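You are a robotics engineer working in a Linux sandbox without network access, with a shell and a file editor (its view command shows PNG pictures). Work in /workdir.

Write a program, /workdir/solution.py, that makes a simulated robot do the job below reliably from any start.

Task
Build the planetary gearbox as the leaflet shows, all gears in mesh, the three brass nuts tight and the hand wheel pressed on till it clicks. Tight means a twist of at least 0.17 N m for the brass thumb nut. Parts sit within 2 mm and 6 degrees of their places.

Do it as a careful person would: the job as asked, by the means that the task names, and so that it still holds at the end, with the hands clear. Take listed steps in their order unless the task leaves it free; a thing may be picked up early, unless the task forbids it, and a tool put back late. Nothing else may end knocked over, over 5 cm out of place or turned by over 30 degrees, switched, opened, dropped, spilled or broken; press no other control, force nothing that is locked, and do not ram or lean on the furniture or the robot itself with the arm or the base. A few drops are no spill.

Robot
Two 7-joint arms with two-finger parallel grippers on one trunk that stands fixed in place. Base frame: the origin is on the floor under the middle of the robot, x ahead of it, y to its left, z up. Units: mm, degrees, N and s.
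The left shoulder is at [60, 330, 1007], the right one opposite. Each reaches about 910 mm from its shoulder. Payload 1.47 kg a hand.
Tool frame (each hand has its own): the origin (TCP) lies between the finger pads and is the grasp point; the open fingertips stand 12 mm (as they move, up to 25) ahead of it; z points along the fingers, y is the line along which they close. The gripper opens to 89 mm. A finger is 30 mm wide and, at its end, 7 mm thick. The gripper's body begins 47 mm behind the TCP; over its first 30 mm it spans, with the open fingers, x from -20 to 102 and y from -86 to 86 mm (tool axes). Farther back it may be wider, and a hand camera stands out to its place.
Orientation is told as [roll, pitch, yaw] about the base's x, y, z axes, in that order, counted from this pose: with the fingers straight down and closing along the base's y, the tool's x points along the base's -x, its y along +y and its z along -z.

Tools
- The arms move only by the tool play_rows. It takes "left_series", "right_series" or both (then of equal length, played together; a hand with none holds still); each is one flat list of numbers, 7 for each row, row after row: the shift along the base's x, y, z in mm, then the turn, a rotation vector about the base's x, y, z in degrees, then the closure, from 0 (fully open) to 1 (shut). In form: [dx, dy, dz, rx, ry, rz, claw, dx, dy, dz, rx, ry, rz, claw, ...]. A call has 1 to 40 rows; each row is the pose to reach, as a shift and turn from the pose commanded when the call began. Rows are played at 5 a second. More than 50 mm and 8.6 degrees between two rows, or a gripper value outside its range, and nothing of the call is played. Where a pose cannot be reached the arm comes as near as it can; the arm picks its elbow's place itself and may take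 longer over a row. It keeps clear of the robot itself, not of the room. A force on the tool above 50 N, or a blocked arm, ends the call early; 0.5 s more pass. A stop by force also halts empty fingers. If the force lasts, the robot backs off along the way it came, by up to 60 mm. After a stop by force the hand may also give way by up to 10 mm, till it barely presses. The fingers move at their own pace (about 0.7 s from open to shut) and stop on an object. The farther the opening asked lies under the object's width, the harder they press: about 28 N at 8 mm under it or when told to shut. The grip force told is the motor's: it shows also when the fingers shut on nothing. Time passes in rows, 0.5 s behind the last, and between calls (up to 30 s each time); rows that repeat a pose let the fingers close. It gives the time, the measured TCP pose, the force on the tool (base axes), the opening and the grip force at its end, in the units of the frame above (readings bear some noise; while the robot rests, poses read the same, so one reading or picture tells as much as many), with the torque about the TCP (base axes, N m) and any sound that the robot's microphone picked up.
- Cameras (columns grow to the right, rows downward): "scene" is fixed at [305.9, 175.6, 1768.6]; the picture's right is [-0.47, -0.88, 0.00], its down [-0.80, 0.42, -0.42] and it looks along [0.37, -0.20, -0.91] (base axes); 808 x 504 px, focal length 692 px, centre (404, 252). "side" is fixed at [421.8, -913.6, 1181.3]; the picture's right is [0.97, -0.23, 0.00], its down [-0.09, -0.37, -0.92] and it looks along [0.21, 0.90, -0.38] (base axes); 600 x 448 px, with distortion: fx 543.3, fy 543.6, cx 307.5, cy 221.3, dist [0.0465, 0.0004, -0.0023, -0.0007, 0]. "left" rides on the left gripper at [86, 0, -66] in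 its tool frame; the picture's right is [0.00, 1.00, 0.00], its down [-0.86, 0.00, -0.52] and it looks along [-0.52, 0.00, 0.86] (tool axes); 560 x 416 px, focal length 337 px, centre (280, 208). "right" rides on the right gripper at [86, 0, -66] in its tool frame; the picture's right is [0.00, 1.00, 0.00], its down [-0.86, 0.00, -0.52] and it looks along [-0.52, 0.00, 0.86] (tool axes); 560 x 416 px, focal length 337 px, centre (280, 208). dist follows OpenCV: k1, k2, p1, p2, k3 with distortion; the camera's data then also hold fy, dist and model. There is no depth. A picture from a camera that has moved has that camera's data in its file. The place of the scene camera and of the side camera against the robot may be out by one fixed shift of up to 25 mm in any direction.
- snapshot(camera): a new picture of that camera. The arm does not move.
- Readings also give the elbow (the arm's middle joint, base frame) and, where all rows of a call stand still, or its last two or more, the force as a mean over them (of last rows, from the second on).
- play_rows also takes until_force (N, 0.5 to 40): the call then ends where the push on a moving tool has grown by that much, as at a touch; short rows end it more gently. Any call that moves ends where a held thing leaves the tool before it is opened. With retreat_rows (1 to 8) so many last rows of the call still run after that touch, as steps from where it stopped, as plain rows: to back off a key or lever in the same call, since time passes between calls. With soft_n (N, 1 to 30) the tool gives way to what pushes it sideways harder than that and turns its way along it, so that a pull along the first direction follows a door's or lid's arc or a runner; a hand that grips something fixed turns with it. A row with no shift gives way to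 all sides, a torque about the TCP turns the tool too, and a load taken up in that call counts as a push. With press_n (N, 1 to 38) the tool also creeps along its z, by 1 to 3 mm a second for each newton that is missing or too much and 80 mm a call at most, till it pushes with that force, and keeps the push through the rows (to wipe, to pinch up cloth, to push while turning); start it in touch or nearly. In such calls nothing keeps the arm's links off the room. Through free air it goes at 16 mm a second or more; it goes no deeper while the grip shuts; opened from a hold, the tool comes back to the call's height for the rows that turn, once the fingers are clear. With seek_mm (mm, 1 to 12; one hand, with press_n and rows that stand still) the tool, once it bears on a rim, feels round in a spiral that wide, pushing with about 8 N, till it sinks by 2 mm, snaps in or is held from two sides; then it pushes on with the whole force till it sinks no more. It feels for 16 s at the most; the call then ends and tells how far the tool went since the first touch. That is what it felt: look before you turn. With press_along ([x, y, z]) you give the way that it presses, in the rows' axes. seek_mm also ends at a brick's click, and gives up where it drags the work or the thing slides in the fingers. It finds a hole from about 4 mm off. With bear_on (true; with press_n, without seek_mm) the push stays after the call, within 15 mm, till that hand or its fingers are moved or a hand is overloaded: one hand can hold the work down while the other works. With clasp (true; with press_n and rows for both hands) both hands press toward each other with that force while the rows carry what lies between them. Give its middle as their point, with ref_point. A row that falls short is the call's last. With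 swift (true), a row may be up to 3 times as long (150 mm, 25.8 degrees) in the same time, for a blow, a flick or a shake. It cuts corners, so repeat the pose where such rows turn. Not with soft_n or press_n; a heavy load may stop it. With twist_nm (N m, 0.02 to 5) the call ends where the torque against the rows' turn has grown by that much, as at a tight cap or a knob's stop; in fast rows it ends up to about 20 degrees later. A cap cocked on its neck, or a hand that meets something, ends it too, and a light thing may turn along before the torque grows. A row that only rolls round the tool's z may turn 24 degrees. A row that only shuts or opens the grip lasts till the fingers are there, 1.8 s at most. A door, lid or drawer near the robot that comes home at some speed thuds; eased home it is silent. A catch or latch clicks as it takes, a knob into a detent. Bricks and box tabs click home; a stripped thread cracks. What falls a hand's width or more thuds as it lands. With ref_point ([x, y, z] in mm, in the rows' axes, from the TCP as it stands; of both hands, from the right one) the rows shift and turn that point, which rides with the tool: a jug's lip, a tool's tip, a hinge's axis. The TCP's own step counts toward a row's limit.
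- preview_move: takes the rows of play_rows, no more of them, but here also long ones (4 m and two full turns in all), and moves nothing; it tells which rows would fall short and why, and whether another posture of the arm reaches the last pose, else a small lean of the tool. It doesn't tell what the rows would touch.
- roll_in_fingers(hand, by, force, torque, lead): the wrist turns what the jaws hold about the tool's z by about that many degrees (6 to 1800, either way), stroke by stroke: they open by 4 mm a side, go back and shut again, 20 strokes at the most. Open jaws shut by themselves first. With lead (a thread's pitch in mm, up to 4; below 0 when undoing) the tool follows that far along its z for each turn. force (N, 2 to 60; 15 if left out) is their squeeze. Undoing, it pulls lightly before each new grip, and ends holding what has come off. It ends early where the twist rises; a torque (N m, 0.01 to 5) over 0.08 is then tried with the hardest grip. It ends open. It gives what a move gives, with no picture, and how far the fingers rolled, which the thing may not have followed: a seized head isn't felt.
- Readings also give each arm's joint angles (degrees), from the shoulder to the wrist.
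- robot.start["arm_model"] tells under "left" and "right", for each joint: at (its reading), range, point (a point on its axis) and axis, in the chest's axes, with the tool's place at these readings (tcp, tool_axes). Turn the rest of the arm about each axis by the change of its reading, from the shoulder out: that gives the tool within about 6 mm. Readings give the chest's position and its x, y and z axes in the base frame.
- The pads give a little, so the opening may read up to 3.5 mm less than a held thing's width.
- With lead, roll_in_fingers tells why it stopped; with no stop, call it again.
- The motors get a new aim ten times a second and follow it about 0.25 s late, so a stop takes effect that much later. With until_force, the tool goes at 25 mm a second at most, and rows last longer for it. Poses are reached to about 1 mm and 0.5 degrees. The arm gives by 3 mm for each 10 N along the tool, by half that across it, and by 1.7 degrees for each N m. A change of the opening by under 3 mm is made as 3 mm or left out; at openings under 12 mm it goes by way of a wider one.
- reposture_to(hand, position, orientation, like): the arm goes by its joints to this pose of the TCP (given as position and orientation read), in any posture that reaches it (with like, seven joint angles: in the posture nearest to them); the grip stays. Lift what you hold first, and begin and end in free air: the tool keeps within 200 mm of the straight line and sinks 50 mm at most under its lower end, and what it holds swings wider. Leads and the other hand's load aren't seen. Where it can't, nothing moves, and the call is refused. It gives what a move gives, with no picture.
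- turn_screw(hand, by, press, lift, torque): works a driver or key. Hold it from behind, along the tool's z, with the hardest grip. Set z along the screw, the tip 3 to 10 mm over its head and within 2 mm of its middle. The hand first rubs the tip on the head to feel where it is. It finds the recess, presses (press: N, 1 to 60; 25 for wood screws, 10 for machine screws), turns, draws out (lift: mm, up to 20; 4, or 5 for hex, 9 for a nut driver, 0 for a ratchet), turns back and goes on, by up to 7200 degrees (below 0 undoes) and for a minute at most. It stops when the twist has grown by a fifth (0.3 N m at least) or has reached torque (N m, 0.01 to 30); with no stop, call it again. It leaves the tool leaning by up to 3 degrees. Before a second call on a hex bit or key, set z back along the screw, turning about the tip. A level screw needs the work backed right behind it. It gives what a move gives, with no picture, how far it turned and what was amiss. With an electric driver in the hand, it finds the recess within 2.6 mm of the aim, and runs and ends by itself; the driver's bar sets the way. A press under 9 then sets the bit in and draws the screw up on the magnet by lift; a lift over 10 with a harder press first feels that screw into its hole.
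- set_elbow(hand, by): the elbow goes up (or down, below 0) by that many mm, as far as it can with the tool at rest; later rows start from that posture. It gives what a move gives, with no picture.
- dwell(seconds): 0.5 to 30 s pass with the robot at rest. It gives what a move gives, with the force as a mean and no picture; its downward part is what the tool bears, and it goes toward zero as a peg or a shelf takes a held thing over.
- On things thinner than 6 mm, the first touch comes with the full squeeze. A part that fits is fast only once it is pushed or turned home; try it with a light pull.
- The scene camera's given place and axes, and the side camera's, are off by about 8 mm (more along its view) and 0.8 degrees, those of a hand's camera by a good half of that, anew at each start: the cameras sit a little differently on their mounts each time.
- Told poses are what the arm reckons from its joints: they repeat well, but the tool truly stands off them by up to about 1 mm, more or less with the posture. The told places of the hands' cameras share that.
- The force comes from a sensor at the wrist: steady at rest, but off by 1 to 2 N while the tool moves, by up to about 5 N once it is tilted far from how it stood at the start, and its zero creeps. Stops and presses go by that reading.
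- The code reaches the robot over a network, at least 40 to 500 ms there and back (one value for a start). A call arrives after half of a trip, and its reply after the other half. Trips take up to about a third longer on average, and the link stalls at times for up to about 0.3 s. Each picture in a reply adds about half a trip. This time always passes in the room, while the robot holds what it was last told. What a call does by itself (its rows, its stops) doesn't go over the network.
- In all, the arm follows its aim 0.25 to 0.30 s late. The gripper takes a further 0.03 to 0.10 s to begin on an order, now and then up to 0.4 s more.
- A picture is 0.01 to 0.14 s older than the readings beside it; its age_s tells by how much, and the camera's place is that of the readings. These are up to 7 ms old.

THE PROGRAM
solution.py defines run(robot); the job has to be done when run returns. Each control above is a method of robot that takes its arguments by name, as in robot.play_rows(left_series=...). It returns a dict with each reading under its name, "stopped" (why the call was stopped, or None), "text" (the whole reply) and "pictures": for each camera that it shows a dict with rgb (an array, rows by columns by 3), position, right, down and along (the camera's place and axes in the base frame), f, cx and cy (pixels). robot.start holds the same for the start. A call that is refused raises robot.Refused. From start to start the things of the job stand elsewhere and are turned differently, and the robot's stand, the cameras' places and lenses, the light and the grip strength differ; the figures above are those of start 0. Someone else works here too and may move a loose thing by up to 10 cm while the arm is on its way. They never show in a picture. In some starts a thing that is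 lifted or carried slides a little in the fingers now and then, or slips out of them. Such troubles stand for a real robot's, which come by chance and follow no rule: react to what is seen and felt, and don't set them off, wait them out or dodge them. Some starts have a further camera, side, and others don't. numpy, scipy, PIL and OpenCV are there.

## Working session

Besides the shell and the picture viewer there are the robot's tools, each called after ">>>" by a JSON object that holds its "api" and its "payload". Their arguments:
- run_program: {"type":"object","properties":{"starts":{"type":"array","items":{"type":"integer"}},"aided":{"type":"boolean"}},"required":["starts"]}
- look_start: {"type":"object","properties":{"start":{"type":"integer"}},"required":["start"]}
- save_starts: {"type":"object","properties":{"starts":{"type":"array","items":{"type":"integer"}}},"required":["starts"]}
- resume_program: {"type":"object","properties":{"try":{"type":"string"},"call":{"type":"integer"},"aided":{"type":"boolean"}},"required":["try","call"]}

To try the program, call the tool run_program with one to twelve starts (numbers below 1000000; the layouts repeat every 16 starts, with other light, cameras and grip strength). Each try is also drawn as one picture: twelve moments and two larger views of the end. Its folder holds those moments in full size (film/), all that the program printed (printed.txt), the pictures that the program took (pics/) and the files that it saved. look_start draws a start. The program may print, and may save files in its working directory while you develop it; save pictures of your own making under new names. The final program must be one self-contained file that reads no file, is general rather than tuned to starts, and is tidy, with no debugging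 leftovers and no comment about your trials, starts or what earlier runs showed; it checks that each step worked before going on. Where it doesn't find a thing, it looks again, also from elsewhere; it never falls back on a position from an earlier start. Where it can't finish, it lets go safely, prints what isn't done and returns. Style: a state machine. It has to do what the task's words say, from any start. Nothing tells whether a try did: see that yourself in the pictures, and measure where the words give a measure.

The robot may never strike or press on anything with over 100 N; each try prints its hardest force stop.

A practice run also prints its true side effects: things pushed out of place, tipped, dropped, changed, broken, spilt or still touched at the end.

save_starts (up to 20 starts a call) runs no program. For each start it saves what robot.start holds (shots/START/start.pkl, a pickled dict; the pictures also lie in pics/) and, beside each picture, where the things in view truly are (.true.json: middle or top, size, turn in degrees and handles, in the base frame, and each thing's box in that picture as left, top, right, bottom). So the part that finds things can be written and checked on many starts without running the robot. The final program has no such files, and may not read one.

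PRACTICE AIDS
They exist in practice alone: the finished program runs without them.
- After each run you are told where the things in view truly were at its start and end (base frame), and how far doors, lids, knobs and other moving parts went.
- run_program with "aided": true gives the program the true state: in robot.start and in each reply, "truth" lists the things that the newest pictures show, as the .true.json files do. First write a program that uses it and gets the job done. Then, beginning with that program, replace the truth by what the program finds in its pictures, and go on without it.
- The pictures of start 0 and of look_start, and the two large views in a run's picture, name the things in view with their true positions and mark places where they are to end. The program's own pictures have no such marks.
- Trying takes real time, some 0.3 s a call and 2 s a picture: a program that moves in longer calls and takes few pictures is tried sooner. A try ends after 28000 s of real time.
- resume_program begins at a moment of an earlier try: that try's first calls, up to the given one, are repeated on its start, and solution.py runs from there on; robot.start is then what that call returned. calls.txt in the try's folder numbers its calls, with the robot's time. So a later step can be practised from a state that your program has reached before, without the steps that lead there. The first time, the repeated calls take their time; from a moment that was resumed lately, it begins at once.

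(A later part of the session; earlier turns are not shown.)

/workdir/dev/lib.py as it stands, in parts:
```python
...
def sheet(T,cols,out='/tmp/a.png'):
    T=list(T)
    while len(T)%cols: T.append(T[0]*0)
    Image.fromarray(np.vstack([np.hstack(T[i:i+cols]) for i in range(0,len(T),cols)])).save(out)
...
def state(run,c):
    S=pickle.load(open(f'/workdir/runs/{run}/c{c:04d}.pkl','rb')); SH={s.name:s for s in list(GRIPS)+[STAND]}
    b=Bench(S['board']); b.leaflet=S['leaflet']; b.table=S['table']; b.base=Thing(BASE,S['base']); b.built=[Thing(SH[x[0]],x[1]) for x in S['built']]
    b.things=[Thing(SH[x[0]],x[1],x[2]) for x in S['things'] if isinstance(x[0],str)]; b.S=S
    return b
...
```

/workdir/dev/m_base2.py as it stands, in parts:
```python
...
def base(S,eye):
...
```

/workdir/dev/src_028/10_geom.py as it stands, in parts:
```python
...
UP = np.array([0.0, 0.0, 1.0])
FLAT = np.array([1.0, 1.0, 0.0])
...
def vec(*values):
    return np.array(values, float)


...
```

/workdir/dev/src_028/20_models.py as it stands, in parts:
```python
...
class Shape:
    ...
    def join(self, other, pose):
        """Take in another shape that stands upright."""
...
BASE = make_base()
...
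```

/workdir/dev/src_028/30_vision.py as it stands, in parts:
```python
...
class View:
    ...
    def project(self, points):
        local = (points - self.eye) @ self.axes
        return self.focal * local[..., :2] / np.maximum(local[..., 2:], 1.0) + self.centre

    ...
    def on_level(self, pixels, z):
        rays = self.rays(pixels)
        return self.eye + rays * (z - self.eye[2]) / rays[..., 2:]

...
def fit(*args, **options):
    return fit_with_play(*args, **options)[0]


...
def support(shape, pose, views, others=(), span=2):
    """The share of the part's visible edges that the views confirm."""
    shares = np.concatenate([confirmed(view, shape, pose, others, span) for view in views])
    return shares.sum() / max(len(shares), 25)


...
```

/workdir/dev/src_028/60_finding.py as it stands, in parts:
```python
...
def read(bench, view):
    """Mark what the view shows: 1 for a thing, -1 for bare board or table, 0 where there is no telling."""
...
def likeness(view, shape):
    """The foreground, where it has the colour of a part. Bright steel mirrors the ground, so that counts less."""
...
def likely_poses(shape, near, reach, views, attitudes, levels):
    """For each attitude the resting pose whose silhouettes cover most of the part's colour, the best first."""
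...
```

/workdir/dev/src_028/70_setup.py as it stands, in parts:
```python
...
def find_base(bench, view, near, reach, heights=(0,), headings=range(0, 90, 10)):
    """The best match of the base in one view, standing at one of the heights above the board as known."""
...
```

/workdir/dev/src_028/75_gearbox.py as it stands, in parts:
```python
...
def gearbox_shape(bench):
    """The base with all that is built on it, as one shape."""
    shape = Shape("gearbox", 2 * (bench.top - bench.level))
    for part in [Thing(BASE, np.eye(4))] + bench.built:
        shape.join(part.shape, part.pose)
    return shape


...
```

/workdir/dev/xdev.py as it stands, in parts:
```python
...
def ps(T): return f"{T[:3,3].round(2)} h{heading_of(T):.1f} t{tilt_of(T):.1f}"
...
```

View /tmp/a.png

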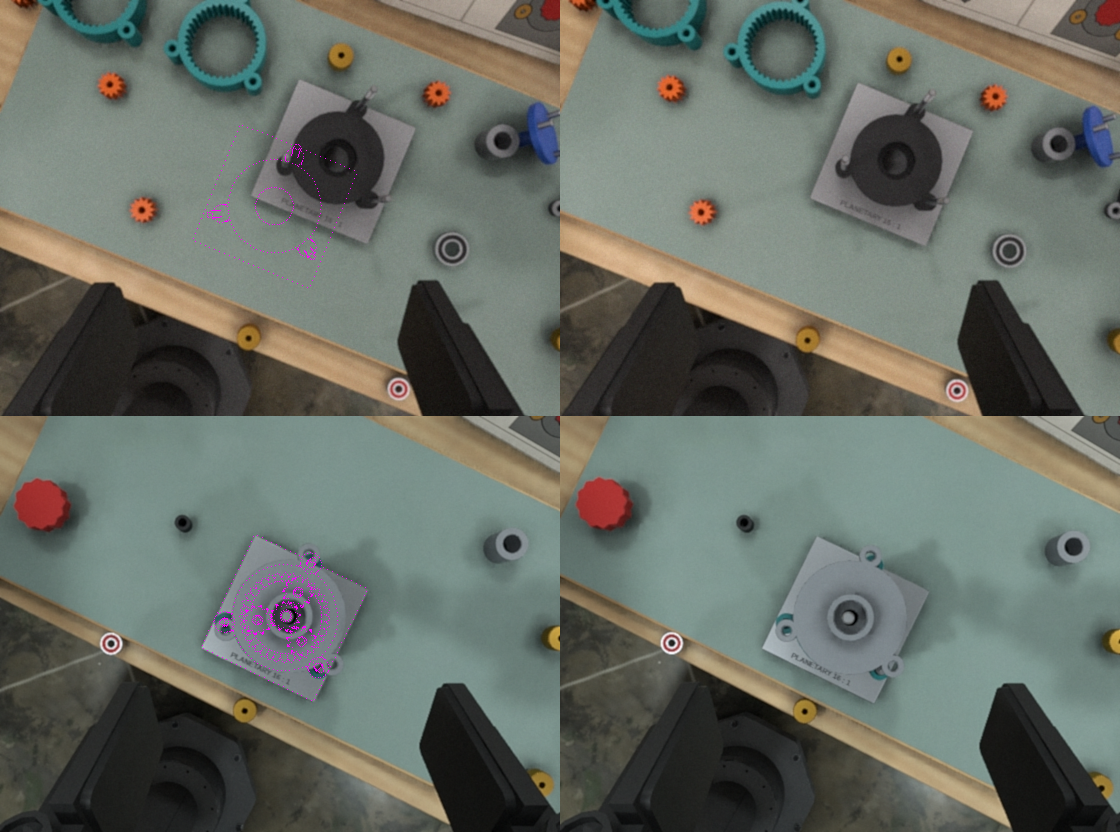

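```bash
cd /workdir/dev; cat src/60_finding.py
```

```text
# ---------------------------------------------------------------- finding things

# Colours are log ratios of red and of blue to green, counted from those of the board; shadows hardly change them.
WOOD = vec(0.33, -0.28)
GREY = vec(0.16, 0.04)
HUES = {"teal": 180, "blue": 135, "yellow": -76, "orange": -37, "red": -2}
TINTS = {
    RING: ("teal",), OUTPUT_CARRIER: ("blue",), MIDDLE_CARRIER: ("yellow",), NUT: ("yellow", "grey"),
    PLANET: ("orange",), WHEEL: ("red",), BASE: ("grey",), COVER: ("grey",), STAND: ("grey",),
    LARGE_BEARING: ("grey",), SUN: ("grey",), SMALL_BEARING: ("grey", "red"), SPACER: ("grey",),
}
SHINY = (LARGE_BEARING, SMALL_BEARING, SUN)
TOP_HEAVY = (NUT, WHEEL)


def disc(radius):
    return cv2.getStructuringElement(cv2.MORPH_ELLIPSE, (2 * int(round(radius)) + 1,) * 2)


def opened(mask, radius):
    return cv2.morphologyEx(mask.astype(np.uint8), cv2.MORPH_OPEN, disc(radius))


def length(image):
    return np.hypot(image[..., 0], image[..., 1])


def wood_colour(light, chroma):
    """The commonest colour among the brighter pixels of a wide picture."""
    colours = chroma[light > np.median(light)]
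    counts, *edges = np.histogram2d(*colours.T, bins=50, range=[(-1, 1), (-1.4, 0.6)])
    peak = np.unravel_index(cv2.GaussianBlur(counts, (0, 0), 1).argmax(), counts.shape)
    guess = vec(edges[0][peak[0]], edges[1][peak[1]]) + 0.02
    return np.median(colours[norm(colours - guess, axis=1) < 0.1], 0)


def find_board(view):
    """The pose of the board's top in a wide picture; its known length tells how far below the camera it is."""
    light, chroma = view.colours()
    wood = wood_colour(light, chroma)
    brightness = np.median(light[length(chroma - wood) < 0.08])
    green = (length(chroma - wood + WOOD) < 0.14) & (light > brightness - 0.9)
    _, labels, stats, _ = cv2.connectedComponentsWithStats(opened(green, 3))
    for label in 1 + np.argsort(-stats[1:, cv2.CC_STAT_AREA])[:3]:
        spots = view.on_level(np.argwhere(labels == label)[:, ::-1], view.eye[2] - 1000)
        corners = cv2.boxPoints(cv2.minAreaRect(spots[:, :2].astype(np.float32)))
        short, long = sorted((corners[1] - corners[0], corners[2] - corners[1]), key=norm)
        middle = view.eye + (vec(*corners.mean(0), spots[0, 2]) - view.eye) * 2 * GREEN_HALF[1] / norm(long)
        if abs(norm(short) / norm(long) - GREEN_HALF[0] / GREEN_HALF[1]) < 0.05:
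            pose = frame(middle, join(wrap(bearing_of(short), 180)))
            pose = fit(BOARD, pose, [view], vec(30, 30, 30, 0.01, 0.01, 5), spans=(5, 4, 3, 2))
            if support(BOARD, pose, [view]) > 0.3:
                return pose
    return None


def find_leaflet(view, board):
    """The leaflet's pose, from the step between paper and wood along its lower edge and its sides."""
    light, chroma = view.colours()
    paper = np.clip(length(chroma - wood_colour(light, chroma)) / 0.2, 0, 1).astype(np.float32)
    half = LEAFLET_SIZE[0] / 2
    border = [(0, y, 0, 0, 1) for y in np.linspace(-half + 8, half - 8, 24)]
    border += [(0, side * half, z, -side, 0) for z in np.linspace(10, 130, 8) for side in (1, -1)]
    border = np.array(border)
    inward = np.c_[0 * border[:, 0], border[:, 3:]] * 5
    places = carry(board, np.array([(GREEN_HALF[0] + x, y, -BOARD_THICKNESS)
                                    for x in range(5, 160, 4) for y in range(-240, 241, 5)]))
    best = (-1, None)
    for heading in np.arange(-26, 26.1, 2) + heading_of(board):
        axes = turn(UP * heading) @ turn((0, LEAFLET_LEAN, 0))
        inner, outer = (view.lookup(paper, places[:, None] + (border[:, :3] + way) @ axes.T)
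                        for way in (inward, -inward))
        step = (inner - outer).mean(1)
        if step.max() > best[0]:
            best = (step.max(), frame(places[step.argmax()], axes))
    return fit(LEAFLET, best[1], [view], vec(5, 5, 0.01, 0.01, 0.01, 1), spans=(3, 2, 2))


def read(bench, view):
    """Mark what the view shows: 1 for a thing, -1 for bare board or table, 0 where there is no telling."""
    view.board, to_board = bench.board, inverse(bench.board)
    eye = carry(to_board, view.eye).astype(np.float32)
    rays = (view.rays(view.pixels()) @ to_board[:3, :3].T).astype(np.float32)
    top, foot = (eye[:2] + rays[..., :2] * (z - eye[2]) / np.minimum(rays[..., 2:], -0.05)
                 for z in (0, -BOARD_THICKNESS))
    fringe = 1.5 + 1.5 / view.scale(view.on_level(view.centre, bench.level))
    depth, foot_depth = (np.minimum(*np.moveaxis(GREEN_HALF - abs(spots), -1, 0)) for spots in (top, foot))
    on_board, on_table = depth > fringe, depth < -fringe
    view.on_side = ~on_board & (foot_depth > -fringe)
    clear = ~masked_off(bench, view)
    view.known = clear & (on_board | cv2.inRange(foot, *map(tuple, bench.table)).astype(bool))
    chroma, light, wood = against_background(view, view.known & on_board, view.known & on_table & ~view.on_side)
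    along = chroma @ wood / (wood @ wood)
    from_board = np.maximum(length(chroma) / 0.09, light / 0.6)
    from_wood = length(chroma - np.clip(along, 0.9, 1.35)[..., None] * wood) / 0.19
    from_either = length(chroma - np.clip(along, 0, 1.5)[..., None] * wood) / 0.2
    odd = np.where(on_board, from_board, np.where(on_table, from_wood, from_either))
    usual = cv2.medianBlur(cv2.resize(light, None, fx=1 / 12, fy=1 / 12, interpolation=cv2.INTER_AREA), 5)
    dimness = cv2.resize(np.clip(usual, -0.6, 0.3), light.shape[::-1]) - light
    odd = np.maximum(odd, dimness / np.where(view.on_side, 1.8, 1.05))
    view.foreground = np.clip(4 * (odd - 1), np.clip(4 * dimness - 1.5, -1, -0.1), 1).astype(np.float32) * view.known
    view.woodiness = np.uint8(100 * np.clip(along, 0, 1))
    view.wooden = np.where(clear, np.where((from_wood < 1) & (light > -1), 1, -1), 0).astype(np.int8)
    offset = chroma - GREY.astype(np.float32)
    nearest = np.argmax([offset @ polar(1, angle)[:2].astype(np.float32) for angle in HUES.values()], 0)
    view.tints = np.where(length(offset) > 0.3, nearest, len(HUES)).astype(np.uint8)
    view.likeness = {}


def tinted(view, tint):
    return (view.tints == [*HUES, "grey"].index(tint)).view(np.uint8)


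def against_background(view, on_board, on_table):
    """The view's colours and brightness counted from the bare board's, and the colour of the wood."""
    light, chroma = view.colours()
    areas = [area[::3, ::3] for area in (on_board, on_table)]
    board, wood = (np.median(chroma[::3, ::3][area], 0) if area.sum() > 400 else None for area in areas)
    if board is None:
        board = 0 * WOOD if wood is None else wood - WOOD
    if wood is None or norm(wood - board - WOOD) > 0.2:
        wood = board + WOOD
    lights = light[::3, ::3][areas[0] | areas[1]]
    brightness = np.percentile(lights, 60) if len(lights) else np.median(light)
    return chroma - np.float32(board), light - np.float32(brightness), np.float32(wood - board)


def align_board(bench, views, turn_slack=0.001, others=()):
    """Set the board on the border between green and wood that the views show, and read them anew."""
    borders = [copy.copy(view) for view in views]
    for border in borders:
        border.tone = np.dstack([np.float32(border.woodiness)] * 2)
    bench.board = fit(BOARD, bench.board, borders, vec(5, 5, 0.001, 0.001, 0.001, turn_slack), (10, 7, 5, 3, 2), others)
    for view in views:
        read(bench, view)


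def table_around(bench, views):
    """How far the table's top goes on before and beside the board, as far as that matters."""
    table = bench.table.copy()
    for end, axis in ((0, 0), (0, 1), (1, 1)):
        away = np.arange(8, 170.0)
        local = np.full((len(away), 60, 3), -BOARD_THICKNESS)
        local[..., axis] = (2 * end - 1) * (BOARD_HALF[axis] + away[:, None])
        local[..., 1 - axis] = np.linspace(-1, 1, 60) * BOARD_HALF[1 - axis]
        votes = sum(view.lookup(np.float32(view.wooden), carry(bench.board, local)).sum(1) for view in views)
        table[end, axis] = local[max(np.cumsum(votes).argmax() - 2, 0), 0, axis]
    return table


def masked_off(bench, view):
    """The pixels taken up by the hand, the leaflet and the prop behind it."""
    coarse = view.pixels(4)
    rays = view.rays(coarse.reshape(-1, 2))
    to_sheet = inverse(bench.leaflet)
    eye, local = carry(to_sheet, view.eye), rays @ to_sheet[:3, :3].T
    spot = eye - local * eye[0] / np.maximum(local[:, :1], 1e-3)
    mask = (abs(spot[:, 1:] - (0, LEAFLET_SIZE[1] / 2)) < LEAFLET_SIZE / 2 + 9).all(1)
    foot = carry(inverse(level_pose(bench.leaflet)), view.on_level(coarse.reshape(-1, 2), bench.leaflet[2, 3]))
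    mask |= (foot[:, 0] > 0) & (abs(foot[:, 1]) < LEAFLET_SIZE[0] / 2 + 12 + foot[:, 0])
    mask |= view.behind_fingers(view.eye + 400 * rays, margin=2.5)
    mask = mask.reshape(coarse.shape[:2]).astype(np.float32)
    return cv2.resize(mask, view.rgb.shape[1::-1]) > 0.2


def likeness(view, shape):
    """The foreground, where it has the colour of a part. Bright steel mirrors the ground, so that counts less."""
    key = TINTS[shape], shape in SHINY
    if key not in view.likeness:
        matching = np.any([tinted(view, tint) for tint in TINTS[shape]], 0)
        values = np.where(matching | (view.foreground < 0), view.foreground, -0.15 * view.foreground)
        view.likeness = {key: np.maximum(values, -0.4 if shape in SHINY else -1)}
    return view.likeness[key]


def cell_of(shape):
    return max(0.7, shape.size / 16)


def square_grid(count):
    steps = np.arange(-count, count + 1.0)
    return np.stack(np.meshgrid(steps, steps), -1)


def facing_plane(view, place):
    """Two directions across the line of sight to a place."""
    sight = unit(place - view.eye)
    across = unit(np.cross(view.axes[:, 1], sight))
    return np.array([across, np.cross(sight, across)])


def silhouette(view, shape, pose, points):
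    """Which of the points lie on a line of sight through the part."""
    to_part = inverse(pose)
    beyond = carry(to_part, view.eye + 2 * (points.reshape(-1, 3) - view.eye))
    return shape.hides(beyond, carry(to_part, view.eye), margin=0.3).reshape(points.shape[:-1])


def likely_poses(shape, near, reach, views, attitudes, levels):
    """For each attitude the resting pose whose silhouettes cover most of the part's colour, the best first."""
    step = cell_of(shape)
    inner = int(shape.size / step) + 2
    outer = int((reach + 25) / step)
    shifts = square_grid(int(reach / step)).reshape(-1, 2) * step
    shifts = np.c_[shifts, 0 * shifts[:, 0]][norm(shifts, axis=1) <= reach]
    levels, patches = levels(near + shifts, shape.radius), []
    for view in views:
        basis = facing_plane(view, near)
        patch = view.lookup(likeness(view, shape), near + square_grid(inner + outer) @ basis * step)
        patches.append((view, basis, patch, near + square_grid(inner) @ basis * step))
    found = []
    for axes in attitudes:
        pose = frame(near - axes[:, 2] * shape.height / 2, axes)
        lowest = shape.lowest(pose)
        moves = np.vstack([shifts[where] + UP * (level - lowest) for level, where in levels])
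        total = np.zeros(len(moves))
        for view, basis, patch, plane in patches:
            cover = cv2.matchTemplate(patch, silhouette(view, shape, pose, plane).astype(np.float32), cv2.TM_CCORR)
            sight = near - view.eye
            cells = moves @ basis.T / step / (1 + moves @ sight / (sight @ sight))[:, None]
            columns, rows = np.clip(np.round(cells).astype(int) + outer, 0, 2 * outer).T
            total += cover[rows, columns]
        found.append((total.max(), shifted(pose, moves[total.argmax()])))
    return [pose for _, pose in sorted(found, key=lambda item: -item[0])]


def lean_of(shape, pose):
    """How far a part is tilted from the nearest way in which it lies flat."""
    tilt = tilt_of(pose)
    return min(tilt, 180 - tilt) if shape in TOP_HEAVY else tilt


def best_heading(shape, pose, views, others, span=2):
    if not shape.period:
        return pose
    step = np.degrees(0.7 * span / views[0].scale(pose[:3, 3]) / min(shape.radius, 50))
    turns = np.linspace(0, shape.period, int(np.ceil(shape.period / step)), endpoint=False)
    return max((pose @ spin(angle) for angle in turns), key=lambda p: support(shape, p, views, others, span))


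class Match:
    """A part fitted to the views from a rough pose, and rated by how well they bear it out."""

    def __init__(self, shape, pose, views, others, slack, spans):
        self.shape = shape
        self.pose, seen = fit_with_play(shape, pose, views, slack, spans, others)
        shares = np.concatenate([confirmed(view, shape, pose, others) for pose, view in zip(seen, views)])
        self.support = shares.sum() / max(len(shares), 25)
        evidence = max((shares - 0.25).sum() / len(views), 1)
        self.discord = max(norm((pose - self.pose)[:3, 3]) for pose in seen)
        values, in_colour = np.concatenate([coverage(shape, pose, view) for pose, view in zip(seen, views)], 1)
        self.fill = values.sum() / max(np.maximum(abs(values), 0.2).sum(), 1)
        self.area = np.maximum(values, 0).sum() * cell_of(shape) ** 2 / len(views)
        self.coloured = in_colour.sum() > 0.06 * (values > 0).sum()
        self.standing = lean_of(shape, self.pose) < 0.1
        self.merit = (0.6 * self.support + 0.25 * np.log(evidence) + 0.15 * self.fill + 0.2 * np.log(max(self.area, 1))
                      - 0.05 * max(self.discord - 1, 0) + 0.09 * self.standing)

    @property
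    def body(self):
        """How well the part's colour fills its outline; very clear edges make up for some of that."""
        return self.fill + max(self.support - 0.6, 0)

    @property
    def likely(self):
        return self.support > 0.4 and self.body > 0.15 and self.coloured and self.discord < 5

    @property
    def sure(self):
        return self.likely and self.support > 0.56 and self.body > 0.3


def coverage(shape, pose, view):
    """The likeness within a part's silhouette, and where that shows the part's main tint."""
    step, middle = cell_of(shape), shape.middle(pose)
    plane = middle + square_grid(int(shape.size / step) + 2) @ facing_plane(view, middle) * step
    values, in_colour = (view.lookup(image, plane) for image in (likeness(view, shape), tinted(view, TINTS[shape][0])))
    return np.array([values, in_colour * (values > 0)])[:, silhouette(view, shape, pose, plane)]


def settled(bench, shape, pose, views, others):
    """The match for a pose that is nearly right; a part that stands on the board or the table stands level.

    Some poses look much the same, but a part does not sink into the bench, nor a carrier lie on its pins.
    """
    slack = vec(6, 6, 4 if len(views) > 1 else 0.2, 6, 6, 20)
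    match = Match(shape, pose, views, others, slack, (4, 3, 2, 2))
    sunk = bench.sunk(shape, match.pose)
    if 0.8 < sunk < 6 and lean_of(shape, match.pose) > 12:
        sight = sum(unit(view.eye - match.pose[:3, 3]) for view in views)
        lifted = Match(shape, shifted(match.pose, sight * sunk / sight[2]), views, others,
                       vec(6, 6, 0.1, 6, 6, 20), (4, 3, 2, 2))
        if lifted.support > match.support - 0.05 and bench.sunk(shape, lifted.pose) < sunk / 2:
            match = lifted
    match.pose = shape.righted(match.pose)
    match.merit -= 0.08 * max(bench.sunk(shape, match.pose) - 1.5, 0)
    if shape in CARRIERS and tilt_of(match.pose) > 90:
        match.merit -= 0.12
    middle = shape.middle(match.pose)
    floor = float(bench.floor(middle))
    if lean_of(shape, match.pose) < 12 and abs(middle[2] - shape.height / 2 - floor) < 4.5:
        standing = Match(shape, shape.laid_on(floor, match.pose), views, others,
                         vec(6, 6, 0.001, 0.001, 0.001, 20), (4, 3, 2, 2))
        skin = carry(standing.pose, shape.skin)
        feet = skin[skin[:, 2] < floor + BOARD_THICKNESS - 1]
        if standing.support > match.support - 0.06 and bench.floor(feet + (middle - feet) * 0.1).max() <= floor:
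            return standing
    return match


def refine(bench, shape, pose, views, others):
    """The match for a rough pose. One view alone cannot tell a part's height."""
    slack = vec(6, 6, 4 if len(views) > 1 else 0.2, 6, 6, 20)
    wide = int(np.clip(3 * views[0].scale(pose[:3, 3]), 3, 8))
    pose = best_heading(shape, pose, views, others, wide)
    pose, seen = fit_with_play(shape, pose, views, slack, (wide, wide, 4, 3), others)
    pose = pose @ inverse(seen[0]) @ best_heading(shape, seen[0], views[:1], others)
    return settled(bench, shape, pose, views, others)


def flat_attitudes(shape):
    return [np.eye(3)] + ([] if shape.reversible else [turn((180, 0, 0))])


def leaning_attitudes(shape):
    tilts = (8, 16, 26) if shape.radius > 45 else range(15, 91 if shape.reversible else 151, 15)
    return [turn(polar(tilt, way)) for tilt in tilts for way in range(0, 360, 20)]


def search(bench, shape, near, reach, views, attitudes, without=None):
    """The best match of a part lying near a place in one of the attitudes."""
    poses = []
    for pose in likely_poses(shape, near, reach, views, attitudes, bench.levels):
        if len(poses) < 5 and all(angle_between(pose[:3, 2], other[:3, 2]) > 300 / shape.size for other in poses):
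            poses.append(pose)
    others = bench.blockers(near, without)
    return max((refine(bench, shape, pose, views, others) for pose in poses), key=lambda match: match.merit)


def polish(bench, match, views, without=None):
    """Shake a match out of the false fits that look-alike edges offer."""
    shape, random = match.shape, np.random.default_rng(0)
    others = bench.blockers(shape.middle(match.pose), without)
    since_better = 0
    while since_better < (8 if match.sure else 20) and match.support < 0.8:
        step = random.normal(size=6) * np.repeat((1.6, 130 / shape.size), 3)
        other = refine(bench, shape, nudged(match.pose, shape.middle(match.pose), np.eye(3), step), views, others)
        since_better = 0 if other.merit > match.merit + 0.015 else since_better + 1
        match = max(match, other, key=lambda match: match.merit)
    return match


def views_of(bench, place, radius, views, without=None):
    """Up to three views that show a place well, from sides that differ."""
    points = place + np.array([polar(radius, angle, z) for angle in range(0, 360, 45) for z in (-6, 10)])
    others = [item for item in bench.blockers(place, without) if norm((item[1][:3, 3] - place)[:2]) > radius + 10]
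    rated = [(view.shows(points, others).mean(), view) for view in views]
    rated = [(share ** 4 * unit(view.eye - place)[2] / norm(view.eye - place), view)
             for share, view in rated if share > 0.6]
    chosen = []
    for _, view in sorted(rated, key=lambda item: -item[0]):
        if len(chosen) < 3 and all(angle_between(view.eye - place, other.eye - place) > 12 for other in chosen):
            chosen.append(view)
    return chosen


def stamp(mask, view, thing):
    """Mark the pixels that a thing accounts for."""
    points = carry(thing.pose, thing.shape.skin)
    radius = (3.5 + thing.doubt) * view.scale(thing.middle)
    pixels = view.project(points)
    pixels = pixels[((pixels > -radius) & (pixels < view.size + radius)).all(1)]
    for x, y in np.unique(np.round(pixels / 2).astype(int), axis=0) * 2:
        cv2.circle(mask, (int(x), int(y)), int(radius + 1.5), 1, -1)


class Blob:
    """A patch of one colour that nothing known accounts for."""

    def __init__(self, bench, view, tint, mask):
        self.view, self.tint, self.where = view, tint, np.nonzero(mask)
        pixels = np.argwhere(mask)[:, ::-1]
        self.spots = view.on_level(pixels, float(bench.floor(view.on_level(pixels.mean(0), bench.level))) + 9)
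        self.place = self.spots.mean(0)
        self.radius = norm(self.spots - self.place, axis=1).max()
        self.area = len(pixels) / view.scale(self.place) ** 2
        self.cut = view.known[cv2.dilate(mask.astype(np.uint8), disc(2)) > 0].mean() < 0.98 or (
            (pixels.min(0) < 2) | (pixels.max(0) > view.size - 3)).any()


def blobs_in(bench, view, explained):
    scale = view.scale(view.on_level(view.centre, bench.level))
    fresh = (view.foreground > 0) & (explained == 0)
    found = []
    for tint in [*HUES, "grey"]:
        mask = cv2.morphologyEx(tinted(view, tint) * fresh, cv2.MORPH_CLOSE, disc(1.2 * scale))
        count, labels, stats, _ = cv2.connectedComponentsWithStats(opened(mask, 1.6 * scale))
        found += [Blob(bench, view, tint, labels == k) for k in range(1, count) if stats[k, 4] > 45 * scale ** 2]
    return [blob for blob in found if blob.area > 55 and view.on_side[blob.where].mean() < 0.8]


def identify(bench, blob, views):
    """The best match of any part that a blob may belong to."""
    shapes = [shape for shape, tints in TINTS.items()
              if blob.tint in tints and shape is not BASE and blob.area > 0.3 * shape.radius ** 2]
    if not shapes:
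        return None
    views = views_of(bench, blob.place, min(blob.radius, 45), views) or [blob.view]
    matches = []
    for attitudes in (flat_attitudes, leaning_attitudes):
        for shape in shapes:
            reach = min(abs(blob.radius - shape.radius), 30) + shape.height / 3 + 9
            matches.append(search(bench, shape, blob.place, reach, views, attitudes(shape)))
        matches.sort(key=lambda match: -match.merit - match.coloured)
        if matches[0].sure and matches[0].standing and matches[0].area > 0.7 * blob.area:
            return matches[0]
    matches = [polish(bench, match, views) for match in matches[:3] if match.merit > matches[0].merit - 0.4]
    return max((match for match in matches if match.likely), key=lambda match: match.merit, default=None)


def clutter(blob):
    """A stand-in for something that is no part of the job, to keep the hands off it."""
    shape = Shape("clutter", min(1.5 * blob.radius, 45))
    outline = np.unique(np.round((blob.spots - blob.place)[:, :2] / 4), axis=0) * 4
    shape.skin = np.array([(x, y, z) for x, y in outline for z in np.linspace(2, shape.height, 5)])
    return Thing(shape, frame(blob.place - UP * 9), doubt=2.0)


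def still_there(bench, thing, views):
    """Whether the views leave room for a thing where it was; two of them also correct its pose."""
    views = views_of(bench, thing.middle, min(thing.shape.radius, 45), views, thing)
    if not views or thing.shape not in TINTS:
        return not views
    if len(views) == 1:
        return coverage(thing.shape, thing.pose, views[0])[0].sum() >= 0
    match = settled(bench, thing.shape, thing.pose, views, bench.blockers(thing.middle, thing))
    if match.sure:
        thing.pose, thing.doubt = match.pose, 0.0
    return match.sure


def examine(bench, thing, views):
    """Make sure of how a part lies, from close views of it."""
    shape = thing.shape
    match = settled(bench, shape, thing.pose, views, bench.blockers(thing.middle, thing))
    if shape in TOP_HEAVY or not (match.standing and match.support > 0.7):
        rivals = [search(bench, shape, thing.middle, 8, views, attitudes(shape), thing)
                  for attitudes in (flat_attitudes, leaning_attitudes)]
        match = polish(bench, max([match] + rivals, key=lambda match: match.merit), views, thing)
    thing.pose = match.pose
    return match.sure


def last_look(bench, thing, view):
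    """The match of a thing in the view of the hand that is about to take it, which may see it a little aside."""
    others, best = bench.blockers(thing.middle, thing), None
    for shift in [0 * UP] + [polar(2.5, angle) for angle in range(0, 360, 60)]:
        match = Match(thing.shape, shifted(thing.pose, shift), [view], others,
                      vec(3, 3, 0.001, 0.001, 0.001, 4), (6, 4, 3, 2, 2))
        if best is None or match.support > best.support + 0.08:
            best = match
    return best


def changes(view, before, level):
    """Where a view differs from an earlier one from about the same place, as a foreground."""
    earlier = before.lookup(before.tone, view.on_level(view.pixels(), level))
    earlier *= np.median(view.tone / np.maximum(earlier, 1), (0, 1))
    excess = np.maximum(cv2.erode(earlier, disc(1)) - view.tone, view.tone - cv2.dilate(earlier, disc(1)))
    return np.clip(excess.max(2) / 5 - 1, -0.5, 1)


def update(bench, views, near=UP, reach=np.inf):
    """Bring the loose things within some reach of a place up to date with what the views show."""
    bench.things = [thing for thing in bench.things
                    if norm((thing.middle - near)[:2]) > reach or still_there(bench, thing, views)]
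    explained = {view: np.zeros_like(view.tints) for view in views}
    for view, thing in itertools.product(views, bench.around()):
        stamp(explained[view], view, thing)
    blobs = [blob for view in views for blob in blobs_in(bench, view, explained[view])
             if norm((blob.place - near)[:2]) < reach + 20]
    unknown = []
    for blob in sorted(blobs, key=lambda blob: (blob.cut, blob.tint == "grey", -blob.area)):
        if (explained[blob.view][blob.where] > 0).mean() > 0.5:
            continue
        if sum(norm(other.place - blob.place) < 15 for other in unknown) > 1:
            continue
        match = identify(bench, blob, views)
        if match and not bench.overlaps(match.shape, match.pose):
            thing = bench.add(match.shape, match.pose)
            for view in views:
                stamp(explained[view], view, thing)
        else:
            unknown.append(blob)
    for blob in unknown:
        votes = [view.lookup(view.foreground * (1 - explained[view]), blob.spots[None, ::3]).mean() for view in views]
        if blob.area > 120 and sum(vote > 0.3 for vote in votes) > 1 and sum(votes) > 0:
            bench.things.append(clutter(blob))
            for view in views:
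                stamp(explained[view], view, bench.things[-1])
```

```bash
cd /workdir/dev; ./py <<'E'
run='028_start83'; b=state(run,65); 
for n in (23,24):
    v=rv(run,n); read(b,v); place=b.base.pose[:3,3]
    pose=fit(BASE,b.base.pose,[v],vec(4,4,.3,.001,.001,3)); print('own',support(gearbox_shape(b),pose,[v]))
    m=find_base(b,v,place,130); print(ps(m.pose),m.support,m.body,m.coloured,m.likely)
    p=likely_poses(BASE,v.on_level(v.project(place*FLAT+UP*(b.level+20)),b.level+20)+UP*22,130,[v],[join(h) for h in range(0,90,10)],lambda m,_:[(b.level,slice(None))])
    print([ps(x) for x in p[:3]])
    if n==23:
        L=likeness(v,BASE); sheet([np.uint8(np.dstack([L*127+127]*3)),v.rgb],2)
run='028_start94'; b=state(run,458); v=rv(run,147); read(b,v)
pose=fit(BASE,b.base.pose,[v],vec(4,4,.3,.001,.001,3)); print('own',support(gearbox_shape(b),pose,[v]),support(BASE,pose,[v]))
E
grep -n "^BASE\|def make_base\|BASE =" -A22 src/20_models.py | head -60
```

```text
own 0.07668826391739025
[ 701.75 -120.18  753.21] h-91.1 t0.0 0.2391620334082377 0.8730288 True False
['[ 700.41 -115.07  753.2 ] h0.0 t0.0', '[ 700.41 -115.07  753.2 ] h80.0 t0.0', '[ 700.41 -115.07  753.2 ] h10.0 t0.0']
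own 0.06745443887454172
[ 701.82 -120.39  753.21] h179.2 t0.0 0.26294403663057986 0.8939355 True False
['[ 700.41 -115.07  753.2 ] h0.0 t0.0', '[ 700.41 -115.07  753.2 ] h80.0 t0.0', '[ 700.41 -115.07  753.2 ] h10.0 t0.0']
own 0.2147077449314807 0.3623269295354139
146:def make_base():
147-    shape = Shape("base", 85.0, period=360)
148-    shape.polygon(SQUARE * 59.3 + UP * 10.3, 24)
149-    shape.circle(40.3, 36.0)
150-    shape.circle(16.3, 34.7)
151-    shape.solid(40.4, 27, 36.1, hole=16.9)
152-    for at in thirds(STUD_CIRCLE):
153-        shape.wall(2.78, 41, 79, at)
154-        shape.wall(7.8, 12, 31, at)
155-        shape.circle(2.0, 85, at)
156-        shape.solid(2.8, 33, 84.5, at)
157-        shape.circle(7.8, 35.5, at)
158-        shape.solid(7.8, 10, 35.5, at)
159-    plate = [(0, 0, 58.5, 0, 0, 9.5)] + [(x, y, 20, 0, 0, 9.5) for x, y, _ in SQUARE * 38.5]
160-    shape.solids = np.vstack([shape.solids, plate])
161-    grid = np.linspace(-60, 60, 31)
162-    plate = [(x, y, z) for x in grid for y in grid for z in (0, 5, 10)
163-             if z == 10 or max(abs(x), abs(y)) == 60]
164-    shape.skin = np.vstack([shape.skin, plate])
165-    return shape
166-
167-
168-def make_board():
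--
302:BASE = make_base()
303-LARGE_BEARING = make_bearing("large bearing", 8.0, 15.85, (9.6, 13.8), 7.35)
304-SMALL_BEARING = make_bearing("small bearing", 7.0, 10.8, (5.55, 9.25), 3.9)
305-OUTPUT_CARRIER = make_carrier("output carrier", 34.0, (19.4, 24.2))
306-MIDDLE_CARRIER = make_carrier("middle carrier", 28.0, (12.3, 17.1))
307-PLANET = make_planet()
308-SUN = make_sun()
309-RING = make_ring()
310-COVER = make_cover()
311-NUT = make_nut()
312-SPACER = make_tube("spacer", 10.0, 7.4, 4.05, chamfer=0.5)
313-STAND = make_tube("stand", 20.0, 15.0, 7.8)
314-WHEEL = make_wheel()
315-
316-
317-def fingertip(gap):
318-    """How far the fingertips stand ahead of the TCP at an opening."""
319-    return np.interp(gap, (0, 12.8, 26.8, 44.8, 66.8, 78, 89), (25, 25.4, 25.1, 23.4, 19.6, 16.4, 12.2))
320-
321-
322-@functools.lru_cache(maxsize=64)
323-def gripper_boxes(gap):
324-    """The hand as boxes in the tool frame, each as (low corner, high corner); the camera is last."""
```

View /tmp/a.png

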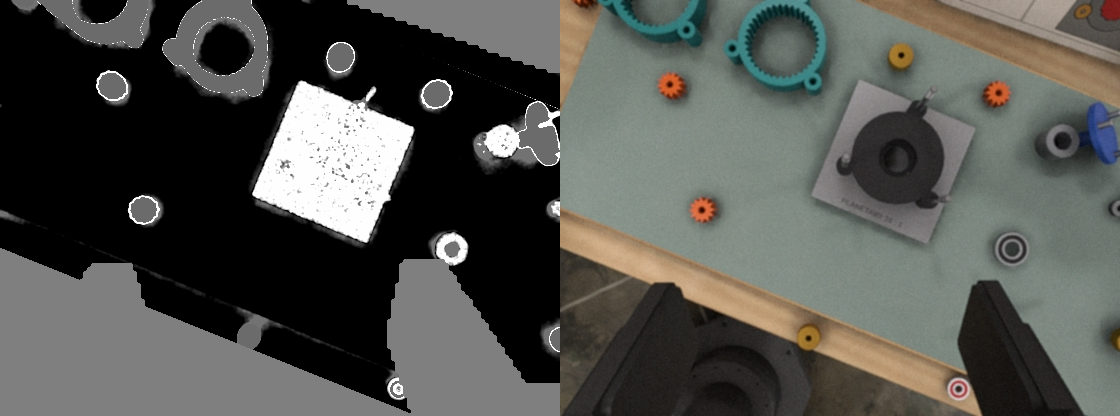

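```bash
cd /workdir/dev; cat exp8.py; sed -n 1,145p src/20_models.py; grep -c . ../runs/020*/log.txt; grep -h "TROUBLE\|DROP\|ONBOX" ../runs/020*/log.txt | cut -c1-200
```

```text
# dev: let go of parts over the gearbox on purpose, to exercise the recovery
_lu=Fitter.line_up; DROPPED=set(); RND=np.random.default_rng(int(time.time())%1000)
def _line_up(w,mouth,over):
    k=len(w.bench.built)
    if k in DROP and k not in DROPPED:
        DROPPED.add(k); a=w.load.arm
        goal=shifted(a.aim,(carry(w.bench.base.pose,vec(*DROP[k],0))-w.load.pose[:3,3])*FLAT+UP*12)
        w.bring(goal); a.set_fingers(GRIPS[w.load.shape].opening); log('  DROP',w.load.shape.name,DROP[k]); raise Trouble('dropped on purpose')
    return _lu(w,mouth,over)
Fitter.line_up=_line_up
# ---------------------------------------------------------------- shapes of the parts

STUD_CIRCLE = 46.1
PIN_CIRCLE = 21.65
TOOTH_PITCH = 30.0
BOARD_HALF = vec(150, 320)
GREEN_HALF = BOARD_HALF - 3
BOARD_THICKNESS = 14.0
LEAFLET_SIZE = vec(420, 297)
LEAFLET_LEAN = 30.0
SQUARE = np.array([(1.0, 1, 0), (-1, 1, 0), (-1, -1, 0), (1, -1, 0)])


def thirds(radius):
    return [polar(radius, angle) for angle in (0, 120, 240)]


class Shape:
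    """A part's edges and solid cylinders. Its origin is the middle of its foot, z is its axis."""

    def __init__(self, name, height, period=None, reversible=False):
        self.name = name
        self.height = height
        self.period = period
        self.reversible = reversible
        self.points = np.zeros((0, 3))
        self.tangents = np.zeros((0, 3))
        self.sides = np.zeros(0)
        self.walls = []
        self.solids = np.zeros((0, 6))
        self.skin = np.zeros((0, 3))

    def add(self, points, tangents, side=0):
        """Edge points; those with a side show only from above (1) or only from below (-1)."""
        self.points = np.vstack([self.points, points])
        self.tangents = np.vstack([self.tangents, tangents])
        self.sides = np.r_[self.sides, np.zeros(len(points)) + side]

    def circle(self, radius, z, at=(0, 0), count=None, phase=0.0, side=0):
        count = count or int(np.clip(radius * 3, 10, 80))
        a = (np.arange(count) + phase) * 2 * np.pi / count
        self.add(np.c_[at[0] + radius * np.cos(a), at[1] + radius * np.sin(a), 0 * a + z],
                 np.c_[-np.sin(a), np.cos(a), 0 * a], side)

    def line(self, start, end, count):
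        steps = (np.arange(count)[:, None] + 0.5) / count
        self.add(start + (end - start) * steps, np.tile(unit(end - start), (count, 1)))

    def polygon(self, corners, count):
        for k in range(len(corners)):
            self.line(vec(*corners[k - 1]), vec(*corners[k]), count)

    def flanks(self, teeth, tip, root, z, count):
        """Both flanks of each tooth; tip and root are (radius, half width)."""
        for k, side in itertools.product(range(teeth), (1, -1)):
            axes = turn(UP * 360 * k / teeth)
            self.line(axes @ vec(tip[0], side * tip[1], z), axes @ vec(root[0], side * root[1], z), count)

    def wall(self, radius, low, high, at=(0, 0)):
        """A round wall, whose outline depends on where it is seen from."""
        count = int(np.clip((high - low) / 2, 3, 14))
        self.walls += [(at[0], at[1], radius, z) for z in np.linspace(low, high, count)]

    def solid(self, radius, low, high, at=(0, 0), hole=0.0, core=None):
        """A cylinder of the part. Only its core hides things, where it has teeth."""
        self.solids = np.vstack([self.solids, [at[0], at[1], core or radius, hole, low, high]])
        count = max(6, int(radius * 2.5))
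        rim = np.array([polar(1, a) for a in np.arange(count) * 360 / count])
        rings = [(radius, z) for z in np.linspace(low, high, 2 + int((high - low) / 4))]
        rings += [(r, high) for r in np.arange(radius - 4, hole, -4)]
        self.skin = np.vstack([self.skin] + [rim * r + vec(at[0], at[1], z) for r, z in rings])

    def join(self, other, pose):
        """Take in another shape that stands upright."""
        self.add(carry(pose, other.points), other.tangents @ pose[:3, :3].T, other.sides)
        lift = pose[2, 3]
        self.walls += [(*carry(pose, vec(x, y, 0))[:2], radius, z + lift) for x, y, radius, z in other.walls]
        solids = [(*carry(pose, vec(x, y, 0))[:2], radius, hole, low + lift, high + lift)
                  for x, y, radius, hole, low, high in other.solids]
        self.solids = np.vstack([self.solids, solids])

    def edges_from(self, eye):
        """Edge points and their directions as seen from an eye given in the part's frame."""
        facing = self.sides * (eye[2] - self.points[:, 2]) >= 0
        points, tangents = self.points[facing], self.tangents[facing]
        if not self.walls:
            return points, tangents
        x, y, radius, z = np.array(self.walls).T
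        toward = np.arctan2(eye[1] - y, eye[0] - x)
        spread = np.arccos(np.minimum(1, radius / np.hypot(eye[0] - x, eye[1] - y)))
        outline = [np.c_[x + radius * np.cos(a), y + radius * np.sin(a), z]
                   for a in (toward + spread, toward - spread)]
        return np.vstack([points] + outline), np.vstack([tangents, np.tile(UP, (2 * len(x), 1))])

    def hides(self, points, eye, margin=-0.25):
        """Which points, given in the part's frame, the part hides from the eye."""
        x, y, radius, hole, low, high = self.solids.T[:, :, None]
        sight = eye - points
        rise = np.where(abs(sight[:, 2]) < 1e-6, 1e-6, sight[:, 2])
        ends = np.clip([(low - margin - points[:, 2]) / rise, (high + margin - points[:, 2]) / rise], 0, 1)
        first, last = ends.min(0), ends.max(0)
        dx, dy = points[:, 0] - x, points[:, 1] - y
        nearest = -(dx * sight[:, 0] + dy * sight[:, 1]) / (sight[:, 0] ** 2 + sight[:, 1] ** 2 + 1e-9)
        at_first, at_last, closest = (np.hypot(dx + sight[:, 0] * t, dy + sight[:, 1] * t)
                                      for t in (first, last, np.clip(nearest, first, last)))
        through_hole = (hole > 0) & (np.maximum(at_first, at_last) <= hole - margin)
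        return ((last > first) & (closest < radius + margin) & ~through_hole).any(0)

    def radius(self):
        return norm(self.skin[:, :2], axis=1).max()

    def size(self):
        """The radius of the ball round the part's middle that holds it."""
        return norm(self.skin - UP * self.height / 2, axis=1).max()

    def lowest(self, pose):
        return carry(pose, self.skin)[:, 2].min()

    def middle(self, pose):
        return carry(pose, UP * self.height / 2)

    def laid_on(self, floor, pose):
        """The pose, set level on a floor with the same face down."""
        way_up = np.sign(pose[2, 2])
        place = self.middle(pose) * FLAT + UP * (floor + (1 - way_up) * self.height / 2)
        return frame(place, turn(-swing_to(way_up * pose[:3, 2])) @ pose[:3, :3])

    def reversed(self, pose):
        return pose @ frame(UP * self.height, turn((180, 0, 0)))

    def righted(self, pose):
        """The same pose with the axis upward, where both ends of the part are alike."""
        return self.reversed(pose) if self.reversible and tilt_of(pose) > 90 else pose


def gear_teeth(shape, height, faces):
    for z in faces:
        shape.flanks(12, (12.0, 0.02), (9.5, 1.31), z, 3)
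        shape.circle(11.4, z, count=12)
        shape.circle(8.6, z, count=12, phase=0.5)
    shape.solid(12.6, 0, height, hole=3.3 if shape.reversible else 0, core=10.5)


202
  DROP nut (27, -24)
TROUBLE fit_part dropped on purpose [14, 45]
  ONBOX nut v179 ('[ 26.23 -22.77  80.58] h6.5 t1.0', np.float64(0.81), np.float32(1.0))
  DROP spacer (-26, 2)
TROUBLE fit_part dropped on purpose [13, 18]
  ONBOX spacer v221 ('[-25.23   1.35  80.82] h28.8 t1.2', np.float64(0.82), np.float32(0.96))
TROUBLE fit_part the right arm did not get through [13, 2]
```

```bash
cd /workdir/runs; grep -h -B4 "left the tool; $" 02[2-8]_start*/log.txt | grep -h "CHECK\|left the tool" | grep -B1 "left the tool" | grep -v "^--" | cut -c1-110 | paste - - | awk '{print}' | sed 's/stopped in row/row/; s/F\[.*g/g/' | cut -c1-170; grep -h "left the tool; $" 02[2-8]_start*/log.txt | wc -l; grep -h ONBOX 02[2-8]_start*/log.txt
```

```text
CHECK 512 t1336 fit_part nut	  !stop t1337.8 p[574.4  -93.5  833.65] g14.0/0.2 row 9 (r
CHECK 552 t1529 move_part nut	  !stop t1574.3 p[585.1  163.6  812.72] g14.1/0.2 row 16 (left 
CHECK 728 t2127 fit_part nut	  !stop t2130.2 p[ 589.6  -207.3   830.15] g13.7/0.1 row 9 
CHECK 163 t403 fit_part planet	  !stop t404.9 p[608.8    6.7  897.06] g13.9/0.1 row 7 (ri
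CHECK 517 t1276 fit_part cover	  !stop t1277.2 p[ 736.4  -359.4   824.96] g22.0/0.0 row 5
CHECK 625 t1654 fit_part nut	  !stop t1655.8 p[ 593.7  -218.    823.36] g13.6/0.0 row 8
CHECK 62 t194 shift_base large bearing	  !stop t218.1 p[635.1 -28.7 826.6] ght han
CHECK 597 t1873 fit_part nut	  !stop t1875.2 p[ 618.4  -290.6   820.92] g13.2/0.0 row 6 (r
CHECK 91 t241 move_part large bearing	  !stop t255.0 p[ 630.9 -139.4  853.4] ght
CHECK 81 t229 shift_base large bearing	  !stop t258.4 p[624.4 -82.5 819.4] ght h
CHECK 497 t1292 fit_part cover	  !stop t1293.6 p[ 734.3  -312.    837.82] g21.6/0.0 row 6 
CHECK 50 t120 shift_base large bearing	  !stop t168.6 p[658.3 -85.4 817.5] ght hand)
12
  ONBOX large bearing v50 ('[-6.97 -4.11  3.52] h22.3 t42.5', np.float64(0.5), np.float32(0.91))
  ONBOX nut v211 None
```

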